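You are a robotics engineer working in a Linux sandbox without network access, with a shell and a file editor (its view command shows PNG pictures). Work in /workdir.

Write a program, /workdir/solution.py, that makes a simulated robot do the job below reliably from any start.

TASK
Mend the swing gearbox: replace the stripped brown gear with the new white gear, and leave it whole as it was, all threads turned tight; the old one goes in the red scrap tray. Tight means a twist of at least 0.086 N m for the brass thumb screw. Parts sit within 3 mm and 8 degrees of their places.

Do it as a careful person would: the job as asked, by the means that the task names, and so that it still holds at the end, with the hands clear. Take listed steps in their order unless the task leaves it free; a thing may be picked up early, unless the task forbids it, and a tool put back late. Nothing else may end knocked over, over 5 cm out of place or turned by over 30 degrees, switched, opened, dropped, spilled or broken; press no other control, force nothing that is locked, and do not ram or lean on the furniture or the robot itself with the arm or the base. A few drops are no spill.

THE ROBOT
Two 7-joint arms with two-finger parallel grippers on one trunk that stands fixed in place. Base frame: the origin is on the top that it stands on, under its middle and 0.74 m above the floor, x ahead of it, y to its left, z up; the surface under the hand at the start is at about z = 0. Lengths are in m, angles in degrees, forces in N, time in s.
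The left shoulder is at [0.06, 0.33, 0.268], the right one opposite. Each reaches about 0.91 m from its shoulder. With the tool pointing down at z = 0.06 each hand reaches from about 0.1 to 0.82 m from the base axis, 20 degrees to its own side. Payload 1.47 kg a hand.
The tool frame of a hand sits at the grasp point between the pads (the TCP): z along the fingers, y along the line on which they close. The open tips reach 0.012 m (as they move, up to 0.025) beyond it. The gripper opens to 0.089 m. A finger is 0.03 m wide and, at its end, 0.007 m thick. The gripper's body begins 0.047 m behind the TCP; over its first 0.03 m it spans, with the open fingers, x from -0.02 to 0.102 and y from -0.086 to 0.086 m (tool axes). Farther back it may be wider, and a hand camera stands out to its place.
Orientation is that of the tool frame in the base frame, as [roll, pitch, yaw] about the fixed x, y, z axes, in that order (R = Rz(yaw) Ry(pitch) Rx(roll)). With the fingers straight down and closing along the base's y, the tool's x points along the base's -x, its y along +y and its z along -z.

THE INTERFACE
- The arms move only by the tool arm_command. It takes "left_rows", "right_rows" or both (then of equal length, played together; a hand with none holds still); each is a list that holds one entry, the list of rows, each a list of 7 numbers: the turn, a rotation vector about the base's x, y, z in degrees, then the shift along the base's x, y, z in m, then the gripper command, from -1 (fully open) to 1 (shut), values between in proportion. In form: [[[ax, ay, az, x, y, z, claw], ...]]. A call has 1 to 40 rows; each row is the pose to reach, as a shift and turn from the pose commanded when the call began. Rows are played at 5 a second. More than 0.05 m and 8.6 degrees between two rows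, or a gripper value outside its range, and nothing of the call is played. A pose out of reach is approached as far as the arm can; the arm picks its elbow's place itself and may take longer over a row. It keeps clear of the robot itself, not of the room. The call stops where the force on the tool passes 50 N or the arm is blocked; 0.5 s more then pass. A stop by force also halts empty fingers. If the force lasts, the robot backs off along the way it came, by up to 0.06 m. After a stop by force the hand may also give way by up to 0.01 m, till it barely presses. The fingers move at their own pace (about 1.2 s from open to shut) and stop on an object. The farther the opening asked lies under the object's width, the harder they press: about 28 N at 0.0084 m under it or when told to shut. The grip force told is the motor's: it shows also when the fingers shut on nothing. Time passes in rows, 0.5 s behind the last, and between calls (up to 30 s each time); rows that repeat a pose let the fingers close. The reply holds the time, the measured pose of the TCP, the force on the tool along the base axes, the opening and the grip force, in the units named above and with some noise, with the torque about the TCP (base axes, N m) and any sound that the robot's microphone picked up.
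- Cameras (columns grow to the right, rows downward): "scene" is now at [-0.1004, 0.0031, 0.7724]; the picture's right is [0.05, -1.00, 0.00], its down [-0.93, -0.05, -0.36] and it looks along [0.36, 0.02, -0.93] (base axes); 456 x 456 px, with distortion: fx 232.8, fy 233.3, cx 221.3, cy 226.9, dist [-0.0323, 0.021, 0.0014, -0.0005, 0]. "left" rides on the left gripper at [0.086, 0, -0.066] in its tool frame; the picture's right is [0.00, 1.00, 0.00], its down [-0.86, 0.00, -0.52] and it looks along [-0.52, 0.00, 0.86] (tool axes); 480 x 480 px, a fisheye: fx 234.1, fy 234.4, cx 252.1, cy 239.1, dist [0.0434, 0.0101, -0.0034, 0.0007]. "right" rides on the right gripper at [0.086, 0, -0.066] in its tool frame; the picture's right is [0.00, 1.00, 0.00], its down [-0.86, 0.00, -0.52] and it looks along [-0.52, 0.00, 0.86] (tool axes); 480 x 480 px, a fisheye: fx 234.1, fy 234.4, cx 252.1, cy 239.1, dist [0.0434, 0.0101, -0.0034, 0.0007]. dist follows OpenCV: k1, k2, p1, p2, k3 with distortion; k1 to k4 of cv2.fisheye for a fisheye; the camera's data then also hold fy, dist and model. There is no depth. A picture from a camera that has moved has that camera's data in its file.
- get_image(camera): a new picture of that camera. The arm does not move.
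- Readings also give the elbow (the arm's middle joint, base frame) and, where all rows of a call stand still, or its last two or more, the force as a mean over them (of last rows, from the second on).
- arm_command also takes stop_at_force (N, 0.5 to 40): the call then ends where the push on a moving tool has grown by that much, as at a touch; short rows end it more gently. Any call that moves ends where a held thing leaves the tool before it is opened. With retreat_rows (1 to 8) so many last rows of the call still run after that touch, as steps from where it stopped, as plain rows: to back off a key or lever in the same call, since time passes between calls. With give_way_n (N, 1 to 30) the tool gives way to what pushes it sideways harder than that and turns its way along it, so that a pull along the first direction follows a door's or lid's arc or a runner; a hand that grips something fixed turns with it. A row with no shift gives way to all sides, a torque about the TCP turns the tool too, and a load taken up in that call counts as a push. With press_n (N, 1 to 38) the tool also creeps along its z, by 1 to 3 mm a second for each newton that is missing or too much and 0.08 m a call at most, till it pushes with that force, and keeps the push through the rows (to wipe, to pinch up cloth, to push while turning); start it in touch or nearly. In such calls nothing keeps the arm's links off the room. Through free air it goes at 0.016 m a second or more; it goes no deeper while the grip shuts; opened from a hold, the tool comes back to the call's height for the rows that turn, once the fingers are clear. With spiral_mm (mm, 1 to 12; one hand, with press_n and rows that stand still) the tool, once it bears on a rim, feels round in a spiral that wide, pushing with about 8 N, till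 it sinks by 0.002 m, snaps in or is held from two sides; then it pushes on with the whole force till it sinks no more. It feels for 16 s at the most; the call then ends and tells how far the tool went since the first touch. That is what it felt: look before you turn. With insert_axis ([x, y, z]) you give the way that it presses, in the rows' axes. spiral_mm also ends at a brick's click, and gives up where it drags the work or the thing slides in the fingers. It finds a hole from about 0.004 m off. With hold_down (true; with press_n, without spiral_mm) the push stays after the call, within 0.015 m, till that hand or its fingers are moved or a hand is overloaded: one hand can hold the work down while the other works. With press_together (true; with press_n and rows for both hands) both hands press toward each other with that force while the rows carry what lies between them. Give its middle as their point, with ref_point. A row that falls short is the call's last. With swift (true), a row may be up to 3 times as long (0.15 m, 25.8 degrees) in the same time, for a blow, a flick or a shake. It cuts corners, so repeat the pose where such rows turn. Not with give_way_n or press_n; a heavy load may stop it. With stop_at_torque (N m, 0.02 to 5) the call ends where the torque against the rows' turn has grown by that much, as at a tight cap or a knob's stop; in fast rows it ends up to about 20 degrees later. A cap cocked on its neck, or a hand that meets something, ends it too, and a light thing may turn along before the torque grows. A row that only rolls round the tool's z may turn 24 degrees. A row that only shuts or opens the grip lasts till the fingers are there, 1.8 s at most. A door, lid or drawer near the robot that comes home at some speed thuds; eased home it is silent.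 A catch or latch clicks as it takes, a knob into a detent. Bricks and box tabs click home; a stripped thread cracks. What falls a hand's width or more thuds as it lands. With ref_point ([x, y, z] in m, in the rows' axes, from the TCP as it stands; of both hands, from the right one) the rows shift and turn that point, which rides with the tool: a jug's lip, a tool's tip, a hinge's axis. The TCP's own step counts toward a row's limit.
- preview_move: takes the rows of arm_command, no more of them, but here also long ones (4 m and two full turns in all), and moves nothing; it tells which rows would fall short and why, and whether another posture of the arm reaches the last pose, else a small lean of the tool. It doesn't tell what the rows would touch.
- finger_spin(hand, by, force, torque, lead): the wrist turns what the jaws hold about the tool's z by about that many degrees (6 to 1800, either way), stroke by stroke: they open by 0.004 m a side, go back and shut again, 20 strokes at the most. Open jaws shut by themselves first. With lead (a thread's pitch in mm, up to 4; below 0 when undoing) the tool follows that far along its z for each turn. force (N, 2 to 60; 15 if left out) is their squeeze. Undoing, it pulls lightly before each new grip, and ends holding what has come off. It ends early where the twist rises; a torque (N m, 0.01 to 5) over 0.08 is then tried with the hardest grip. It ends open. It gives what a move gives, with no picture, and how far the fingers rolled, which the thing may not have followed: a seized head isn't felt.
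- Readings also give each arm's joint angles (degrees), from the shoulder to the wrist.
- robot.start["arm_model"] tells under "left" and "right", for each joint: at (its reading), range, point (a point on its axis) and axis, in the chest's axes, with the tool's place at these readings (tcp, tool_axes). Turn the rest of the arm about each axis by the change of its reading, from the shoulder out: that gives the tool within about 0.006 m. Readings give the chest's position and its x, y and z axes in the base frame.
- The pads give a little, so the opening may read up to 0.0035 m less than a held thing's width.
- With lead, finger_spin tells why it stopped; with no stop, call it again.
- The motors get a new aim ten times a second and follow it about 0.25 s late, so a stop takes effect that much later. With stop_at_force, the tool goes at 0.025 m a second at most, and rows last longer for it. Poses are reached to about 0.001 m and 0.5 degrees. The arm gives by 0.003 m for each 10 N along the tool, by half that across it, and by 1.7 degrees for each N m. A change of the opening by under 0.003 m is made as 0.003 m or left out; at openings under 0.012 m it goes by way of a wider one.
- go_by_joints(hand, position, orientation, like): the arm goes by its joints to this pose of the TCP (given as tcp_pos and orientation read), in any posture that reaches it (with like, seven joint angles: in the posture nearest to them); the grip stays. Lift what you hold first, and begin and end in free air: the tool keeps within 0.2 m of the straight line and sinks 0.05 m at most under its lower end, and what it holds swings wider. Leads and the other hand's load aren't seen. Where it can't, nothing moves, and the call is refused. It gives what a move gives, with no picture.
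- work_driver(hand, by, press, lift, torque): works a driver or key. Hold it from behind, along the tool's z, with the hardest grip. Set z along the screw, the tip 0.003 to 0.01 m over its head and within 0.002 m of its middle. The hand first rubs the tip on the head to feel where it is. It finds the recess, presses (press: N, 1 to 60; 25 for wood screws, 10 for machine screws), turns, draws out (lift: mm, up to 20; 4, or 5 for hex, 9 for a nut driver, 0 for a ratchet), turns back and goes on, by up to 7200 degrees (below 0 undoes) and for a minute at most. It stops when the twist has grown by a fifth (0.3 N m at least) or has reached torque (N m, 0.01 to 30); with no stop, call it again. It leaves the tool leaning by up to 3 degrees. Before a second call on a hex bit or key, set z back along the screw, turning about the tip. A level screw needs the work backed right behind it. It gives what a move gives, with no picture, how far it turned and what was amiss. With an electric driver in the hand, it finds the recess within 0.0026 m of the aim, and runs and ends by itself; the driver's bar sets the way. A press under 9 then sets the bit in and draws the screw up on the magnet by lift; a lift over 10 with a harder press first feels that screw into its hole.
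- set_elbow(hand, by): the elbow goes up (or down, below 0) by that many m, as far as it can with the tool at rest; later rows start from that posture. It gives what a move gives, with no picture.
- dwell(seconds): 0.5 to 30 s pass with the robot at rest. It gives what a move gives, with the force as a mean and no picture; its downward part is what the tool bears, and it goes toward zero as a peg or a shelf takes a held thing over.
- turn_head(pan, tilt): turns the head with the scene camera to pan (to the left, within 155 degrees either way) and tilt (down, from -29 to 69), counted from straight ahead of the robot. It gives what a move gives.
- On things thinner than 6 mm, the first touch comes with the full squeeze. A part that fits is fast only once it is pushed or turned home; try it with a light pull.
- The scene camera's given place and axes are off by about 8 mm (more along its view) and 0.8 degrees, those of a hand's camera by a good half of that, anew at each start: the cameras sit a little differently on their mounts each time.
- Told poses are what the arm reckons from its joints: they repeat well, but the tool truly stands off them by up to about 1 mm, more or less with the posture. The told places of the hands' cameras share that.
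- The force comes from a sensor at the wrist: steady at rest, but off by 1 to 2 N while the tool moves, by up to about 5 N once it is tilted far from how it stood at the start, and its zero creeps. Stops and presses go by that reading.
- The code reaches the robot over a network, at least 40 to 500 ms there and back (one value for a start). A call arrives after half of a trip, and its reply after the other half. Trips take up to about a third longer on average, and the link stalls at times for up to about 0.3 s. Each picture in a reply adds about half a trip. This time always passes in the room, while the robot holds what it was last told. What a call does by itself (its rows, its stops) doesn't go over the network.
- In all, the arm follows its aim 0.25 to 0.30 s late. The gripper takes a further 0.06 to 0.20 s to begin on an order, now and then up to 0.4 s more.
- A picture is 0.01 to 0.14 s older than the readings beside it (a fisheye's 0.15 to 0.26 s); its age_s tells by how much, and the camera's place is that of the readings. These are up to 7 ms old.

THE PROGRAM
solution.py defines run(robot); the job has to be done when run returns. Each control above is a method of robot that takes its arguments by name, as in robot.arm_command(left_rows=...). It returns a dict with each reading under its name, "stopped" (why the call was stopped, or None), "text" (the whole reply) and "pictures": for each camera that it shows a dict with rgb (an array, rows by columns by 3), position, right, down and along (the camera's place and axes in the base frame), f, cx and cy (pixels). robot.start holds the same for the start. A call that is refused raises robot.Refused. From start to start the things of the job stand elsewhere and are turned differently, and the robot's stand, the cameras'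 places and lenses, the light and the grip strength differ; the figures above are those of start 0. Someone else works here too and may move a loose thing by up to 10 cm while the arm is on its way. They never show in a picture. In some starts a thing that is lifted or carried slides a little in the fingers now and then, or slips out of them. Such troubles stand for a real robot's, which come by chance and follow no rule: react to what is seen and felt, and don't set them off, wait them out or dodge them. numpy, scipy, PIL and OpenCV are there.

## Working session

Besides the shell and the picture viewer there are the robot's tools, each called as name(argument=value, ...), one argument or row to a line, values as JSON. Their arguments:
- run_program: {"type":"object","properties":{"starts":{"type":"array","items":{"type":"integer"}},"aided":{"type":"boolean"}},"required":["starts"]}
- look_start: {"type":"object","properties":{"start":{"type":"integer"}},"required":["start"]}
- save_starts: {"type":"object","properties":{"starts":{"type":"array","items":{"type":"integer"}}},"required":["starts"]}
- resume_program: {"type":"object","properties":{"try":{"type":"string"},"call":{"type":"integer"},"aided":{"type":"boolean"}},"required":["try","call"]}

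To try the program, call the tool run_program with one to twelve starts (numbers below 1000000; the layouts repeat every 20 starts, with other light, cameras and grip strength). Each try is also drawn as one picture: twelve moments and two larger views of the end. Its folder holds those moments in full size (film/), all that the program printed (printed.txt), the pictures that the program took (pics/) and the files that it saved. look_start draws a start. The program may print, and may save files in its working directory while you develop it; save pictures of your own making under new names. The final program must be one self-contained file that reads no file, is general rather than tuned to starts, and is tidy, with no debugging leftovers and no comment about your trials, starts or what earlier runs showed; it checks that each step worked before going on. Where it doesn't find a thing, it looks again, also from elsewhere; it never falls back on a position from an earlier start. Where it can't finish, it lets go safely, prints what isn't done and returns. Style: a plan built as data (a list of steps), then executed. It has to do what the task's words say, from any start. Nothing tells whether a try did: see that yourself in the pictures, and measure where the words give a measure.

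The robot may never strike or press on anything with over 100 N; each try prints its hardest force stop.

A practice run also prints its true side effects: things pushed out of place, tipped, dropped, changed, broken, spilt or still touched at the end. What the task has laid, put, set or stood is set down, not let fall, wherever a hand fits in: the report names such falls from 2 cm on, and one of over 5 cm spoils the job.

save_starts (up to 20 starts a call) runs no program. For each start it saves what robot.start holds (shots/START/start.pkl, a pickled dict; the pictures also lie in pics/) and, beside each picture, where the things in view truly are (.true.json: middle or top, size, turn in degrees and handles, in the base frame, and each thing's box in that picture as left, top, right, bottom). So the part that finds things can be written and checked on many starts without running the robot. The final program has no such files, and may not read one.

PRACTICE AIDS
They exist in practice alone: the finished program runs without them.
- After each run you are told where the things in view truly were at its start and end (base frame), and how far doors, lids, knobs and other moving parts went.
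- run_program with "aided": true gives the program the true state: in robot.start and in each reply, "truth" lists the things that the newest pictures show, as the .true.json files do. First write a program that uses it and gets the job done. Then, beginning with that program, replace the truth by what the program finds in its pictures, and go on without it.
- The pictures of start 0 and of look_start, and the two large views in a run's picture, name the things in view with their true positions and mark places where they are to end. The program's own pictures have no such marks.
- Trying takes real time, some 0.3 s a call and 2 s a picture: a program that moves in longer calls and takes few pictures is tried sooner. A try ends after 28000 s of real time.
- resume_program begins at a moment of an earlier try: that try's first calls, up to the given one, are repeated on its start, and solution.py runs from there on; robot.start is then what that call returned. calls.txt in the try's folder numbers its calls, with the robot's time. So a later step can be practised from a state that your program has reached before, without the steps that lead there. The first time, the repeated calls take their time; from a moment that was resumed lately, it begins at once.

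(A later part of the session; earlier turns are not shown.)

```bash
cd /workdir; wc -l src/*.py dev/lib.py dev/a1.py; cat src/00_head.py src/10_shapes.py src/15_things.py
```

```text
   82 src/00_head.py
  116 src/10_shapes.py
  114 src/15_things.py
  197 src/20_view.py
  271 src/30_bench.py
   91 dev/lib.py
  148 dev/a1.py
 1019 total
"""Mend the swing gearbox: swap the stripped brown gear for the new white one.

The right arm does the job. Its hand camera finds every thing by laying the outline of a
simple solid model on the edges in the picture. Lengths are in m, angles in degrees and
poses are 4 x 4 matrices in the robot's base frame.
"""
from dataclasses import dataclass
from functools import cached_property, lru_cache

import cv2
import numpy as np
from scipy import ndimage
from scipy.spatial.transform import Rotation


class Trouble(Exception):
    """A step could not be done."""


# ---------------------------------------------------------------------------- poses

def shift(x=0.0, y=0.0, z=0.0):
    pose = np.eye(4)
    pose[:3, 3] = x, y, z
    return pose


def turn(x=0.0, y=0.0, z=0.0):
    """The pose that turns by this rotation vector."""
    pose = np.eye(4)
    pose[:3, :3] = cv2.Rodrigues(np.radians([x, y, z]))[0]
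    return pose


def inverse(pose):
    return np.linalg.inv(pose)


def carried(pose, points):
    """Points of a frame, given in the frame that the pose is counted in."""
    return np.asarray(points, float) @ pose[:3, :3].T + pose[:3, 3]


def turn_between(a, b):
    """The rotation vector, about the base's axes, that leads from pose a to pose b."""
    return Rotation.from_matrix(b[:3, :3] @ a[:3, :3].T).as_rotvec(degrees=True)


def heading(pose):
    """Where the pose's x axis points, seen from above."""
    return float(np.degrees(np.arctan2(pose[1, 0], pose[0, 0])))


def lean(pose):
    """The angle between the pose's z axis and straight up."""
    return float(np.degrees(np.arccos(np.clip(pose[2, 2], -1, 1))))


def apart(a, b):
    """The distance between two poses, seen from above."""
    return float(np.linalg.norm(a[:2, 3] - b[:2, 3]))


def wrapped(angle):
    return (angle + 180.0) % 360.0 - 180.0


def tool(stance):
    """The tool's pose for a stance (x, y, z, yaw, tilt).

    The fingers point down and the camera rides behind them, facing yaw. A tilt above 0 lowers the camera.
    """
    return shift(*stance[:3]) @ turn(z=stance[3]) @ turn(y=180.0 - stance[4])


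def raised(stance, by):
    return stance + np.array([0, 0, by, 0, 0])


def ramp(value, low, high):
    return np.clip((value - low) / (high - low), 0, 1)


# ---------------------------------------------------------------------------- solid models

@dataclass
class Cylinder:
    radius: float
    low: float
    high: float
    x: float = 0.0
    y: float = 0.0

    def depth(self, points):
        """How deep the points lie inside; below 0 outside."""
        across = self.radius - np.hypot(points[:, 0] - self.x, points[:, 1] - self.y)
        return np.minimum(across, np.minimum(points[:, 2] - self.low, self.high - points[:, 2]))

    def entry(self, eye, rays, trim):
        """How far along each ray it is met; infinite where it is missed."""
        offset = eye[:2] - (self.x, self.y)
        square = rays[:, 0] ** 2 + rays[:, 1] ** 2 + 1e-12
        middle = -(rays[:, :2] @ offset) / square
        half = middle ** 2 - (offset @ offset - (self.radius - trim) ** 2) / square
        ends = (np.array([[self.low + trim], [self.high - trim]]) - eye[2]) / (rays[:, 2] + 1e-12)
        first = np.maximum(middle - np.sqrt(np.abs(half)), ends.min(0))
        last = np.minimum(middle + np.sqrt(np.abs(half)), ends.max(0))
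        return np.where((half > 0) & (first < last) & (last > 0), first, np.inf)

    def edges(self):
        return [circle(self.radius, z, self.x, self.y) for z in (self.low, self.high)]

    def flanks(self, eye):
        """The two lines along which its side turns out of sight."""
        offset = eye[:2] - (self.x, self.y)
        reach = np.linalg.norm(offset)
        if reach <= self.radius:
            return []
        angles = np.arctan2(offset[1], offset[0]) + np.arccos(self.radius / reach) * np.array([-1, 1])
        feet = np.c_[self.x + self.radius * np.cos(angles), self.y + self.radius * np.sin(angles)]
        return [line([*foot, self.low], [*foot, self.high]) for foot in feet]


@dataclass
class Box:
    low: tuple
    high: tuple

    def depth(self, points):
        return np.minimum(points - self.low, self.high - points).min(1)

    def entry(self, eye, rays, trim):
        ends = (np.array([np.add(self.low, trim), np.subtract(self.high, trim)]) - eye)[:, None] / (rays + 1e-12)
        first, last = ends.min(0).max(1), ends.max(0).min(1)
        return np.where((first < last) & (last > 0), first, np.inf)

    def edges(self):
        corners = np.array([[x, y, z] for x, y, z in np.ndindex(2, 2, 2)])
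        places = np.where(corners, self.high, self.low)
        return [line(places[i], places[j]) for i in range(8) for j in range(i)
                if np.abs(corners[i] - corners[j]).sum() == 1]

    def flanks(self, eye):
        return []


def circle(radius, z, x=0.0, y=0.0):
    """Points on a level circle, each followed by the circle's direction there."""
    angles = np.linspace(0, 2 * np.pi, int(np.clip(radius * 4000, 14, 48)), endpoint=False)
    cos, sin, flat = np.cos(angles), np.sin(angles), np.zeros_like(angles)
    return np.c_[x + radius * cos, y + radius * sin, z + flat, -sin, cos, flat]


def line(a, b):
    """Points on a line, each followed by its direction."""
    way = np.subtract(b, a)
    length = np.linalg.norm(way)
    count = int(length / 0.002)
    shares = (np.arange(count)[:, None] + 0.5) / max(count, 1)
    return np.c_[a + shares * way, np.tile(way / length, (count, 1))]


class Shape:
    """A body made of cylinders and boxes, with the rims of its holes as marks."""

    def __init__(self, solids, marks=()):
        self.solids = solids
        edges = [self._outer(edge, solid) for solid in solids for edge in solid.edges()]
        self.edges = np.vstack([*edges, *marks])

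    def _outer(self, edge, owner):
        for solid in self.solids:
            if solid is not owner:
                edge = edge[solid.depth(edge[:, :3]) < -1e-4]
        return edge

    def outline(self, eye):
        """All lines that may show as edges from the eye, hidden or not."""
        return np.vstack([self.edges, *(flank for solid in self.solids for flank in solid.flanks(eye))])

    def entry(self, pose, rays, trim=0.0):
        """How far along rays from the origin the body at this pose is met."""
        eye, rays = inverse(pose)[:3, 3], rays @ pose[:3, :3]
        return np.min([solid.entry(eye, rays, trim) for solid in self.solids], axis=0)

    def depth(self, pose, points):
        """How deep the points lie inside the body at this pose; below 0 outside."""
        points = carried(inverse(pose), points)
        return np.max([solid.depth(points) for solid in self.solids], axis=0)

    def points(self, pose):
        return carried(pose, self.edges[:, :3])


def gap_between(a, b):
    """The room between two bodies, each a shape with its pose; below 0 where they overlap."""
    return -max(a[0].depth(a[1], b[0].points(b[1])).max(), b[0].depth(b[1], a[0].points(a[1])).max())


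# ---------------------------------------------------------------------------- the hand and the things

WIDEST = 0.089
SHOULDER = np.array([0.06, -0.33, 0.268])
OWN_BODY = Shape([Cylinder(0.06, 0, 0.32, *SHOULDER[:2]), Cylinder(0.045, 0, 0.5)])


def tip_reach(opening):
    """How far the fingertips stand beyond the TCP at this opening."""
    return float(np.interp(opening, [0, 0.012, 0.026, 0.035, 0.05, WIDEST], [0.0245, 0.0253, 0.0253, 0.0246, 0.023, 0.0124]))


@lru_cache(maxsize=None)
def _hand_shape(opening, whole):
    tip, gap = tip_reach(opening), opening / 2
    solids = [Box((-0.02, -0.06, -0.09), (0.032, 0.06, -0.043))]
    for inner, outer, end in ((0, 0.0075, tip), (0.004, 0.02, tip - 0.02), (0.004, 0.044, tip - 0.042)):
        solids += [Box((-0.015, gap + inner, -0.06), (0.015, gap + outer, end)),
                   Box((-0.015, -gap - outer, -0.06), (0.015, -gap - inner, end))]
    if whole:
        solids += [Box((0, -0.028, -0.11), (0.102, 0.028, -0.047)), Cylinder(0.056, -0.17, -0.077), Cylinder(0.06, -0.26, -0.17)]
    return Shape(solids)


def hand_shape(opening, whole=False):
    """The hand in the tool frame: the whole of it, or only what its own camera sees."""
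    return _hand_shape(round(opening, 3), whole)


@dataclass
class Hold:
    """A round section of a part for the pads: its middle on the axis, its width, and how far the tips reach past."""
    height: float
    width: float
    depth: float


@dataclass
class Kind:
    """What a thing is like. Its frame stands at the foot of its axis, z up."""
    shape: Shape
    colour: str
    height: float
    radius: float
    rests: tuple = (0,)        # the leans at which it stays lying
    holds: tuple = ()          # the first is the one for fitting it
    round: bool = True
    rights_itself: float = 0   # let go at up to this lean, it comes to stand

    def resting(self, lean_angle, azimuth=0.0):
        """Its pose on the ground, with the middle of its axis over the origin and its top leaning to azimuth."""
        pose = turn(z=azimuth) @ turn(y=lean_angle) @ shift(z=-self.height / 2)
        lift = self.height / 2 if lean_angle % 180 == 0 else -self.shape.points(pose)[:, 2].min()
        return shift(z=lift) @ pose

    def middle(self, pose):
        return carried(pose, [0, 0, self.height / 2])


def gear_kind(colour, hub):
    shape = Shape([Cylinder(0.0127, 0.0002, 0.0096), Cylinder(hub / 2, 0.0096, 0.026)],
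                  [circle(0.0034, 0.026), circle(0.0034, 0.0002)])
    return Kind(shape, colour, 0.026, 0.014, (0, 90, 109, 180), (Hold(0.021, hub, 0.0045), Hold(0.005, 0.025, 0.004)),
                rights_itself=25)


EAR = 0.04           # from the shaft to each screw
PITCH = 0.0008
THREAD_TURNS = 5.6
BLOCK_HOLE = 0.022   # from the screw block's middle to each hole

NEW_GEAR = gear_kind("pale", 0.014)
OLD_GEAR = gear_kind("brown", 0.0133)
KNOB = Kind(Shape([Cylinder(0.0098, 0.0012, 0.0196)], [circle(0.0034, 0.0012)]),
            "dark", 0.02, 0.012, (0, 90, 180), (Hold(0.01, 0.0198, 0.0085),), rights_itself=20)
SCREW = Kind(Shape([Cylinder(0.002, 0.001, 0.0082), Cylinder(0.0049, 0.0082, 0.0164), Cylinder(0.0087, 0.0164, 0.0278)]),
             "brass", 0.028, 0.012, (0, 67, 180), (Hold(0.022, 0.018, 0.0055),))
COVER = Kind(Shape([Box((-0.028, -0.0503, 0), (0.028, 0.0237, 0.003)), Box((-0.0482, -0.009, 0), (0.0482, 0.009, 0.003)),
                    Cylinder(0.012, 0.003, 0.017)],
                   [circle(0.0033, 0.017), circle(0.0026, 0.003, -EAR), circle(0.0026, 0.003, EAR)]),
             "pale", 0.017, 0.045, holds=(Hold(0.01, 0.0235, 0.0058),), round=False)
BLOCK = Kind(Shape([Box((-0.04, -0.02, 0), (0.04, 0.02, 0.018))],
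                   [circle(0.0027, 0.018, -BLOCK_HOLE), circle(0.0027, 0.018, BLOCK_HOLE)]),
             "wood", 0.018, 0.035, round=False)
TRAY = Kind(Shape([Box((-0.05, -0.04, 0), (0.05, 0.04, 0.024))]), "red", 0.024, 0.05, round=False)
TRAY_WALLS = Shape([Box((-0.05, -0.04, 0), (0.05, 0.04, 0.004)),
                    Box((-0.05, -0.04, 0), (-0.046, 0.04, 0.024)), Box((0.046, -0.04, 0), (0.05, 0.04, 0.024)),
                    Box((-0.05, -0.04, 0), (0.05, -0.036, 0.024)), Box((-0.05, 0.036, 0), (0.05, 0.04, 0.024))])

# The gearbox's frame stands on the bench under the long shaft, x along the screws, y toward the motor.
STAND = Shape([Box((-0.045, -0.0448, 0), (0.0797, 0.1053, 0.022)), Box((-0.0216, 0.055, 0.022), (0.0586, 0.069, 0.1006))])
WORKS = Shape([Box((-0.028, -0.05, 0.022), (0.028, 0.024, 0.055)), Cylinder(0.003, 0.055, 0.106),
               Box((-0.028, -0.05, 0.055), (0.028, -0.047, 0.0715)), Box((-0.028, 0.021, 0.055), (0.028, 0.024, 0.0715)),
               Box((-0.048, -0.008, 0.055), (-0.025, 0.008, 0.0715)), Box((0.025, -0.008, 0.055), (0.048, 0.008, 0.0715)),
               Box((-0.028, -0.05, 0.055), (-0.025, 0.024, 0.0715)), Box((0.025, -0.05, 0.055), (0.028, 0.024, 0.0715)),
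               Box((-0.004, 0.025, 0.022), (0.041, 0.036, 0.082)), Box((-0.014, 0.036, 0.022), (0.051, 0.098, 0.094)),
               Box((0.015, 0.098, 0.057), (0.022, 0.16, 0.065))])
SHAFT_TOP = 0.106


@dataclass(eq=False)
class Thing:
    name: str
    kind: Kind
    seat: np.ndarray = None    # its place in the gearbox's frame
    pose: np.ndarray = None    # where it was last known to be
    nest: str = "loose"        # "seat", "block", "hand" or "loose"
    firm: bool = False         # pressed on or screwed in

    @property
    def body(self):
        return (TRAY_WALLS if self.kind is TRAY else self.kind.shape), self.pose
```

```bash
cd /workdir; cat src/20_view.py src/30_bench.py
```

```text
# ---------------------------------------------------------------------------- pictures

CELL = 0.002
CORNER = np.array([0.0, -0.64])
GRID = CORNER + CELL * np.stack(np.meshgrid(np.arange(360), np.arange(560), indexing="ij"), axis=-1)
GRID_HEIGHT = 0.01


def cells(points):
    """The index of the bench's grid under each point."""
    index = np.rint((np.asarray(points)[..., :2] - CORNER) / CELL).astype(int)
    return tuple(np.moveaxis(np.clip(index, 0, np.subtract(GRID.shape[:2], 1)), -1, 0))


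def level(xy, z):
    return np.concatenate([xy, np.full((*xy.shape[:-1], 1), z)], axis=-1)


def camera_pose(picture):
    pose = shift(*picture["position"])
    pose[:3, :3] = Rotation.from_matrix(np.c_[picture["right"], picture["down"], picture["along"]]).as_matrix()
    return pose


def sample(image, pixels):
    pixels = pixels.astype(np.float32)
    return cv2.remap(image, pixels[..., 0], pixels[..., 1], cv2.INTER_LINEAR)


class View:
    """A picture of the hand's fisheye camera.

    The mount is where the camera is meant to sit on the tool; the error is how far it sits off that.
    """

    def __init__(self, picture, opening, mount, error):
        self.rgb = cv2.GaussianBlur(picture["rgb"].astype(np.float32), (0, 0), 0.7)
        self.focal = np.array([picture["f"], picture["fy"]])
        self.centre = np.array([picture["cx"], picture["cy"]])
        self.lens = np.asarray(picture["dist"], float)
        self.told = camera_pose(picture)
        self.tool = self.told @ inverse(mount)
        self.hand = hand_shape(opening)
        self.correct(error)

    def correct(self, error):
        self.camera = self.told @ error
        self.to_camera = inverse(self.camera)

    def _bent(self, angle):
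        return angle * np.polyval([*self.lens[::-1], 1.0], angle ** 2)

    def pixels(self, points):
        """The pixels of points that are given in the camera's frame."""
        aside = np.maximum(np.linalg.norm(points[..., :2], axis=-1, keepdims=True), 1e-9)
        angle = np.minimum(np.arctan2(aside, points[..., 2:]), 1.6)
        return self.centre + self.focal * points[..., :2] * self._bent(angle) / aside

    def project(self, points):
        return self.pixels(carried(self.to_camera, points))

    def shows(self, points, hand_margin=0.0):
        """Which of these points of the camera's frame lie well within the picture and clear of the hand."""
        pixels = self.pixels(points)
        shown = np.all((pixels > 5) & (pixels < np.subtract(self.rgb.shape[1::-1], 6)), axis=-1)
        shown &= np.linalg.norm((pixels - self.centre) / self.focal, axis=-1) < 1.08
        shown[shown] = self.hand.entry(self.to_camera @ self.tool, points[shown], -hand_margin) > 1
        return shown

    @cached_property
    def shown(self):
        """Which cells of the bench's grid the picture shows."""
        return self.shows(carried(self.to_camera, level(GRID, GRID_HEIGHT)), 0.002)

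    @cached_property
    def colours(self):
        """For each colour, how well each pixel fits it. Colours are judged against the green of the mat."""
        tones = np.log(self.rgb + 2)
        near = self.shown & (np.abs(GRID[..., 0] - 0.27) < 0.17) & (np.abs(GRID[..., 1] + 0.05) < 0.45)
        bench = sample(tones, self.project(level(GRID, GRID_HEIGHT)))[near if near.sum() > 500 else self.shown]
        green = bench[:, 1] - bench[:, 0]
        tones = tones - np.median(bench[np.abs(green - np.percentile(green, 88)) < 0.06], axis=0)
        light, red, yellow = tones.mean(-1), tones[..., 0] - tones[..., 1], tones[..., 1] - tones[..., 2]
        mat = 1 - ramp(np.hypot(red, yellow), 0.07, 0.15)
        grey = (1 - mat) * ramp(red, 0.42, 0.34) * ramp(np.abs(yellow), 0.24, 0.16)
        return {
            "mat": mat * ramp(light, -1.3, -1.0),
            "pale": grey * ramp(light, -0.75, -0.25),
            "dark": np.maximum(grey * ramp(light, -0.05, -0.3), ramp(light, -0.8, -1.1) * ramp(yellow, 0.3, 0.2)),
            "brass": ramp(yellow, 0.42, 0.58) * ramp(red, 0.8, 0.7),
            "wood": ramp(red, 0.28, 0.36) * ramp(red, 0.62, 0.54) * ramp(yellow, 0.12, 0.2) * ramp(yellow, 0.6, 0.5),
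            "brown": ramp(red, 0.4, 0.5) * ramp(yellow, 0.28, 0.42),
            "red": ramp(red, 0.6, 0.85) * ramp(yellow, 0.45, 0.3),
        }

    def top(self, colour, z=GRID_HEIGHT):
        """How well the picture fits a colour over the bench's grid, taken at height z."""
        return sample(self.colours[colour], self.project(level(GRID, z))) * self.shown

    def contour(self, scene, around=()):
        """For each body of a scene in the camera's frame: its edge points in sight, with their directions."""
        blockers = [*scene, *((shape, self.to_camera @ pose) for shape, pose in around)]
        found = []
        for shape, pose in scene:
            outline = shape.outline(inverse(pose)[:3, 3])
            points = carried(pose, outline[:, :3])
            seen = self.shows(points, 0.0005)
            for other, other_pose in blockers:
                seen &= other.entry(other_pose, points, 0.00005) > 1
            found.append(outline[seen])
        return found

    def normals(self, outline, pose):
        """The pixels of outline points, and the picture's direction across the outline at each."""
        pixels = self.pixels(carried(pose, outline[:, :3]))
        along = self.pixels(carried(pose, outline[:, :3] + 1e-4 * outline[:, 3:])) - pixels
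        along /= np.maximum(np.linalg.norm(along, axis=1, keepdims=True), 1e-9)
        return pixels, along[:, ::-1] * (1, -1)

    def contrast(self, pixels, normals, offsets):
        """The change of colour per pixel across each outline point, at these offsets from it."""
        def colours(at):
            spots = pixels[:, None] + normals[:, None] * at[None, :, None]
            beside = normals[:, None, ::-1] * (0.8, -0.8)
            return sample(self.rgb, spots + beside) + sample(self.rgb, spots - beside)
        return np.linalg.norm(colours(offsets + 0.6) - colours(offsets - 0.6), axis=-1) / 2.4


@dataclass
class Fit:
    values: np.ndarray
    support: float = 0.0   # the share of the outline that lies on an edge
    count: int = 0         # the number of outline points in sight


def nearest_edges(view, pixels, normals, reach):
    """For each outline point: the offset of the likeliest edge within about reach pixels, and its weight."""
    offsets = np.arange(-2 * reach - 1, 2 * reach + 1.01, 0.5)
    contrast = view.contrast(pixels, normals, offsets)
    before, here, after = contrast[:, :-2], contrast[:, 1:-1], contrast[:, 2:]
    merit = np.where((here > before) & (here >= after), here / (here + 12), 0.0)
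    merit *= np.exp(-0.5 * (offsets[1:-1] / reach) ** 2)
    best = np.arange(len(pixels)), merit.argmax(1)
    fine = 0.25 * (after - before)[best] / np.maximum((2 * here - before - after)[best], 1e-6)
    weight = np.where(merit[best] > 0, ramp(here[best], 2, 9), 0.0)
    return offsets[1:-1][best[1]] + np.clip(fine, -0.25, 0.25), weight


def fit_outline(views, scene, start, spread, reaches=(3, 2, 1.5, 1, 1), around=()):
    """Moves the values from start till the outlines of scene(values, view) lie on the views' edges.

    The scene is a list of shapes with their poses in the camera's frame. Spread tells how far each
    value may be off. The bodies around, given in the base frame, only hide things.
    """
    start, spread = np.array(start, float), np.array(spread, float)
    fit = Fit(start)
    for reach in reaches:
        slopes, gaps, weights = [], [], []
        for view in views:
            bodies = scene(fit.values, view)
            nudged = [scene(fit.values + 0.01 * step, view) for step in np.diag(spread)]
            for index, outline in enumerate(view.contour(bodies, around)):
                if len(outline):
                    pixels, normals = view.normals(outline, bodies[index][1])
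                    moves = [view.pixels(carried(other[index][1], outline[:, :3])) - pixels for other in nudged]
                    gap, weight = nearest_edges(view, pixels, normals, reach)
                    slopes.append(100 * np.sum(np.array(moves) * normals, axis=-1).T)
                    gaps.append(gap)
                    weights.append(weight)
        if not gaps:
            return Fit(fit.values)
        slope, gap, weight = np.vstack(slopes), np.concatenate(gaps), np.concatenate(weights)
        step = np.zeros(len(start))
        for _ in range(6):
            trust = weight / (1 + ((gap - slope @ step) / (0.5 * reach)) ** 2) ** 2
            normal = slope.T @ (slope * trust[:, None]) + np.eye(len(start))
            step = np.linalg.solve(normal, slope.T @ (gap * trust) - (fit.values - start) / spread)
        fit = Fit(fit.values + step * spread, float(np.mean(weight * (np.abs(gap - slope @ step) < 0.8))), len(gap))
    return fit


def fit_pose(views, kind, pose, spread, around=(), reaches=(3, 2, 1.5, 1, 1)):
    """Refines a thing's pose: shifts along and turns about the base's axes, within spread. Gives the pose and the fit."""
    middle = shift(*kind.middle(pose))
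    rest = inverse(middle) @ pose
    free = np.nonzero(spread)[0]

    def placed(values):
        change = np.zeros(6)
        change[free] = values
        return shift(*change[:3]) @ middle @ turn(*change[3:]) @ rest

    fit = fit_outline(views, lambda values, view: [(kind.shape, view.to_camera @ placed(values))],
                      np.zeros(len(free)), np.array(spread)[free], reaches, around)
    return placed(fit.values), fit


# ---------------------------------------------------------------------------- what is known of the bench

LOOK_ALIKE = [{"pale"}, {"brass", "brown"}]


@dataclass
class Sighting:
    merit: float
    pose: np.ndarray
    nest: str = "loose"


class Bench:
    """The things on the bench and the room between them, as the pictures showed them."""

    def __init__(self):
        self.knob = Thing("knob", KNOB, shift(z=0.095))
        self.screws = [Thing("near screw", SCREW, shift(-EAR, 0, 0.067)), Thing("far screw", SCREW, shift(EAR, 0, 0.067))]
        self.cover = Thing("cover", COVER, shift(z=0.072))
        self.old_gear = Thing("brown gear", OLD_GEAR, shift(z=0.056))
        self.new_gear = Thing("white gear", NEW_GEAR, shift(z=0.056))
        self.block = Thing("screw block", BLOCK)
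        self.tray = Thing("scrap tray", TRAY)
        self.things = [self.knob, *self.screws, self.cover, self.old_gear, self.new_gear, self.block, self.tray]
        self.gearbox = None
        self.open_ground = np.zeros(GRID.shape[:2], bool)
        self.clutter = np.zeros(GRID.shape[:2])

    def seat_of(self, part):
        return self.gearbox @ part.seat

    def holes(self):
        """The poses of screws that stand in the block."""
        return [self.block.pose @ shift(side * BLOCK_HOLE, 0, 0.01) for side in (-1, 1)]

    def bodies(self, but=()):
        fixed = [] if self.gearbox is None else [(STAND, self.gearbox), (WORKS, self.gearbox)]
        return fixed + [thing.body for thing in self.things
                        if thing.pose is not None and thing.nest != "hand" and thing not in but]

    def note(self, thing, sighting):
        """Takes in where a thing was seen. Screws that stand in the block go along with it."""
        if thing is self.block and thing.pose is not None:
            if abs(wrapped(heading(sighting.pose) - heading(thing.pose))) > 90:
                sighting.pose = sighting.pose @ turn(z=180)
            for screw in self.screws:
                if screw.nest == "block":
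                    screw.pose = sighting.pose @ inverse(thing.pose) @ screw.pose
        thing.pose, thing.nest = sighting.pose, sighting.nest

    # -- room

    def map_out(self, views):
        """Marks what these views show as bare mat, and gives everything unknown a height.

        Small things count as 3 cm high. What fills the far side is the leaflet, whose face leans back.
        """
        for view in views:
            self.open_ground |= ndimage.binary_opening(view.top("mat", 0) > 0.6, iterations=2)
        for shape, pose in self.bodies():
            footprint = np.zeros(GRID.shape[:2], np.uint8)
            cv2.fillConvexPoly(footprint, cv2.convexHull(np.c_[cells(shape.points(pose))[::-1]].astype(np.int32)), 1)
            self.open_ground |= ndimage.binary_dilation(footprint, iterations=8)
        taken = ndimage.binary_opening(~self.open_ground, iterations=2)
        wide = ndimage.binary_opening(taken, np.ones((35, 35))) & (GRID[..., 0] > 0.3)
        tall = ndimage.binary_dilation(wide, np.ones((3, 3)), iterations=12, mask=taken)
        behind = CELL * np.cumsum(tall, axis=0) * tall
        self.clutter = ndimage.maximum_filter(np.maximum(0.03 * taken, np.minimum(2.8 * behind, 0.275)), size=7)

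    def room(self, bodies, but=()):
        """The least room that these bodies leave to all that stands on the bench."""
        least = 0.05
        for body in bodies:
            points = body[0].points(body[1])
            under = self.clutter[cells(points)]
            least = min(least, (points[:, 2] - under)[under > 0].min(initial=least))
            low, high = points.min(0) - least, points.max(0) + least
            for other in [*self.bodies(but), (OWN_BODY, np.eye(4))]:
                corners = other[0].points(other[1])
                if np.all(corners.max(0) > low) and np.all(corners.min(0) < high):
                    least = min(least, gap_between(body, other))
        return least

    def bare_around(self, but=()):
        """For each cell, how far the nearest thing is."""
        taken = (self.clutter > 0).astype(np.uint8)
        for shape, pose in self.bodies(but):
            cv2.fillConvexPoly(taken, cv2.convexHull(np.c_[cells(shape.points(pose))[::-1]].astype(np.int32)), 1)
        return CELL * ndimage.distance_transform_edt(taken == 0)

    # -- finding things

    def find_gearbox(self, view):
        """A rough pose: a dark knob between two brass heads, over a pale cover. Gives a merit too."""
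        def around(colour, z):
            return cv2.GaussianBlur(view.top(colour, z), (0, 0), 0.004 / CELL)
        brass, dark, pale = around("brass", 0.095), around("dark", 0.115), around("pale", 0.075)
        places = GRID[dark > 0.4]
        best = Sighting(0.0, None)
        for angle in range(-180, 180, 3) if len(places) else ():
            def at(x, y):
                return cells(places + carried(turn(z=angle), [x, y, 0])[:2])
            merit = dark[at(0, 0)] * brass[at(-EAR, 0)] * brass[at(EAR, 0)] * pale[at(-0.018, -0.04)] * pale[at(0.018, -0.04)]
            if merit.max() > best.merit:
                best = Sighting(float(merit.max()), shift(*places[merit.argmax()]) @ turn(z=angle))
        return best

    def measure_gearbox(self, views):
        """Fits the closed gearbox and the camera's error on its mount to views from several sides."""
        parts = [self.knob, self.cover, *self.screws]

        def error(values):
            return shift(*values[3:6]) @ turn(*values[6:])

        def scene(values, view):
            box = inverse(view.told @ error(values)) @ shift(*values[:2]) @ turn(z=values[2])
            return [(STAND, box), *((part.kind.shape, box @ part.seat) for part in parts)]

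        start = [*self.gearbox[:2, 3], heading(self.gearbox), *np.zeros(6)]
        spread = [0.008, 0.008, 4, 0.005, 0.005, 0.005, 0.6, 0.6, 0.6]
        fit = fit_outline(views, scene, start, spread, (14, 12, 10, 8, 6, 4, 3, 2, 1.5, 1, 1), [(WORKS, self.gearbox)])
        self.set_gearbox(shift(*fit.values[:2]) @ turn(z=fit.values[2]))
        return error(fit.values), fit.support

    def set_gearbox(self, pose):
        self.gearbox = pose
        for part in (self.knob, self.cover, self.old_gear, *self.screws):
            part.pose, part.nest, part.firm = self.seat_of(part), "seat", part.kind in (KNOB, SCREW)

    def find(self, thing, view):
        """The likeliest sighting of a thing in a view, or None."""
        around = self.bodies(but=[thing])
        sightings = [self._in_nest(thing, view, pose, nest, around) for pose, nest in self._nests(thing)]
        for place in self._peaks(thing.kind, view):
            sightings += self._loose(thing, view, place, around)
        sightings = [seen for seen in sightings if seen is not None and seen.merit > 1 and not self._is_other(thing, seen)]
        if thing.pose is not None:
            for seen in sightings:
                seen.merit -= min(apart(seen.pose, thing.pose), 0.3)
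        return max(sightings, key=lambda seen: seen.merit, default=None)

    def _nests(self, thing):
        nests = [] if thing.seat is None else [(self.seat_of(thing), "seat")]
        if thing.kind is SCREW:
            nests += [(self.seat_of(thing) @ shift(z=PITCH * THREAD_TURNS), "seat")]
            nests += [(hole, "block") for hole in self.holes()]
        return nests

    def _is_other(self, thing, seen):
        """Whether something else is known to be there."""
        middle = thing.kind.middle(seen.pose)
        loose = seen.nest == "loose"
        if loose and thing.pose is not None and self.clutter[cells(middle)] > 0:
            return True
        return any(other is not thing and other.nest != "hand" and other.pose is not None
                   and (other.kind is thing.kind or loose and {other.kind.colour, thing.kind.colour} in LOOK_ALIKE)
                   and other.kind.shape.depth(other.pose, middle[None])[0] > -0.003 for other in self.things)

    def _in_nest(self, thing, view, pose, nest, around):
        if np.linalg.norm(pose[:3, 3] - view.camera[:3, 3]) > 0.3:
            return None
        kind = thing.kind
        spread = (0.0003, 0.0003, 0.002, 0, 0, 0) if kind.round else (0.001, 0.001, 0.001, 0, 0, 3)
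        found, fit = fit_pose([view], kind, pose, spread, around, (4, 3, 2, 1.5, 1, 1))
        share = self._colour_share(view, kind, found, around)
        if fit.count < 25 or fit.support < 0.35 or share < 0.45 or np.linalg.norm(found[:3, 3] - pose[:3, 3]) > 0.004:
            return None
        return Sighting(fit.support + share + 0.3, found, nest)

    @staticmethod
    def _colour_share(view, kind, pose, around):
        """How much of what would show of a thing at this pose has its colour."""
        corners = kind.shape.points(view.to_camera @ pose)
        pairs = np.random.default_rng(0).integers(len(corners), size=(2, 400))
        points = corners[pairs].mean(0)
        reach = kind.shape.entry(view.to_camera @ pose, points)
        seen = np.isfinite(reach) & view.shows(points)
        for shape, other in around:
            seen &= shape.entry(view.to_camera @ other, points) > reach
        if seen.sum() < 60:
            return 0.0
        return float(sample(view.colours[kind.colour], view.pixels(points[seen])[None]).mean())

    @staticmethod
    def _peaks(kind, view):
        """Places of the grid where a patch of the thing's colour and size stands out."""
        colour = view.top(kind.colour)
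        size = 0.6 * kind.radius / CELL
        response = cv2.GaussianBlur(colour, (0, 0), size) - cv2.GaussianBlur(colour, (0, 0), 2.5 * size)
        peaks = (response == ndimage.maximum_filter(response, int(3 * size))) & (response > 0.1)
        return GRID[peaks][np.argsort(-response[peaks])[:14]]

    def _loose(self, thing, view, place, around):
        """Sightings near a place of the grid, one for each way in which the thing may rest there."""
        kind, eye = thing.kind, view.camera[:3, 3]
        ray = np.append(place, GRID_HEIGHT) - eye
        ground = 0.0
        if kind.holds:
            reach = min(shape.entry(shift(*-eye) @ pose, ray[None])[0] for shape, pose in around)
            ground = eye[2] + reach * ray[2] if np.isfinite(reach) else 0.0

        def on_ray(spot, z):
            return eye[:2] + (spot - eye[:2]) * (eye[2] - z) / (eye[2] - GRID_HEIGHT)

        half = int((1.5 * kind.radius + 0.018) / CELL * eye[2] / max(eye[2] - ground, 0.05))
        slack = int((0.4 * kind.radius + 0.006) / CELL)
        steps = CELL * np.arange(-half - slack, half + slack + 1)
        patch = level(place + np.stack(np.meshgrid(steps, steps, indexing="ij"), axis=-1), GRID_HEIGHT)
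        shown = view.shows(carried(view.to_camera, patch), 0.001)
        colour, mat = (sample(view.colours[name], view.project(patch)) * shown for name in (kind.colour, "mat"))
        rays = (patch[slack:-slack, slack:-slack] - eye).reshape(-1, 3)
        sightings = []
        for lean_angle in kind.rests:
            if kind is SCREW and lean_angle == 0:
                continue
            trials = []
            for azimuth in (0,) if kind.round and lean_angle % 180 == 0 else range(0, 360, 15):
                rest = shift(z=ground) @ kind.resting(lean_angle, azimuth)
                height = kind.middle(rest)[2]
                inner = np.isfinite(kind.shape.entry(shift(*-eye) @ shift(*on_ray(place, height)) @ rest, rays))
                inner = inner.reshape(2 * half + 1, -1).astype(np.float32)
                ring = cv2.dilate(inner, np.ones((7, 7))) - inner
                if inner.sum() and ring.sum():
                    match = cv2.matchTemplate(colour, inner / inner.sum() - ring / ring.sum(), cv2.TM_CCORR)
                    i, j = np.unravel_index(match.argmax(), match.shape)
                    on_mat = np.sum(mat[i:i + len(ring), j:j + len(ring)] * ring) / ring.sum()
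                    if match[i, j] > 0.3 and (ground > 0 or on_mat > 0.2):
                        spot = on_ray(place + CELL * np.array([i - slack, j - slack]), height)
                        trials.append((float(match[i, j]), shift(*spot) @ rest))
            for match, pose in sorted(trials, key=lambda trial: -trial[0])[:3]:
                spread = (0.003, 0.003, 0, 0, 0, 0 if kind.round and lean_angle % 180 == 0 else 10)
                pose, fit = fit_pose([view], kind, pose, spread, around, (4, 3, 2, 1.5, 1, 1))
                if fit.count >= 20 and fit.support > 0.3:
                    sightings.append(Sighting(match + fit.support, pose))
        return sightings

    def find_in_hand(self, part, held, view):
        """Where a part sits in the tool frame, given where it sat before; None if it doesn't show there."""
        kind, hand = part.kind, view.to_camera @ view.tool
        pivot = shift(z=tip_reach(0.02) - 0.006)

        def slid(values):
            x, y, z, pitch, spin = values
            return shift(x, y, z) @ pivot @ turn(y=pitch) @ inverse(pivot) @ held @ turn(z=0 if kind.round else spin)

        def first_look(values):
            outline = view.contour([(kind.shape, hand @ slid(values))])[0]
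            if len(outline) < 20:
                return 0.0
            gap, weight = nearest_edges(view, *view.normals(outline, hand @ slid(values)), 2)
            return float(np.mean(weight / (1 + (gap / 1.5) ** 2)))

        def refined(start):
            fit = fit_outline([view], lambda values, _: [(kind.shape, hand @ slid(values))], start,
                              (0.001, 0.0003, 0.002, 3, 5), (3, 2, 1.5, 1, 1) if kind.round else (10, 7, 5, 3, 2, 1, 1))
            return fit.support + self._colour_share(view, kind, view.tool @ slid(fit.values), ()), fit.values

        slides = [(x, 0, z, pitch, 0) for x in np.arange(-3, 4) * 0.002 for z in np.arange(-1, 7) * 0.002
                  for pitch in range(-30, 31, 10)]
        merit, values = refined(np.zeros(5))
        for other_merit, other in map(refined, sorted(slides, key=first_look)[-4:]):
            if other_merit - 0.08 > merit:
                merit, values = other_merit - 0.08, other
        if merit < 0.7:
            return None
        values[1] = 0
        if abs(values[0]) < 0.0012 and abs(values[2]) < 0.0018 and abs(values[3]) < 4:
            values[:4] = 0
        return slid(values)
```

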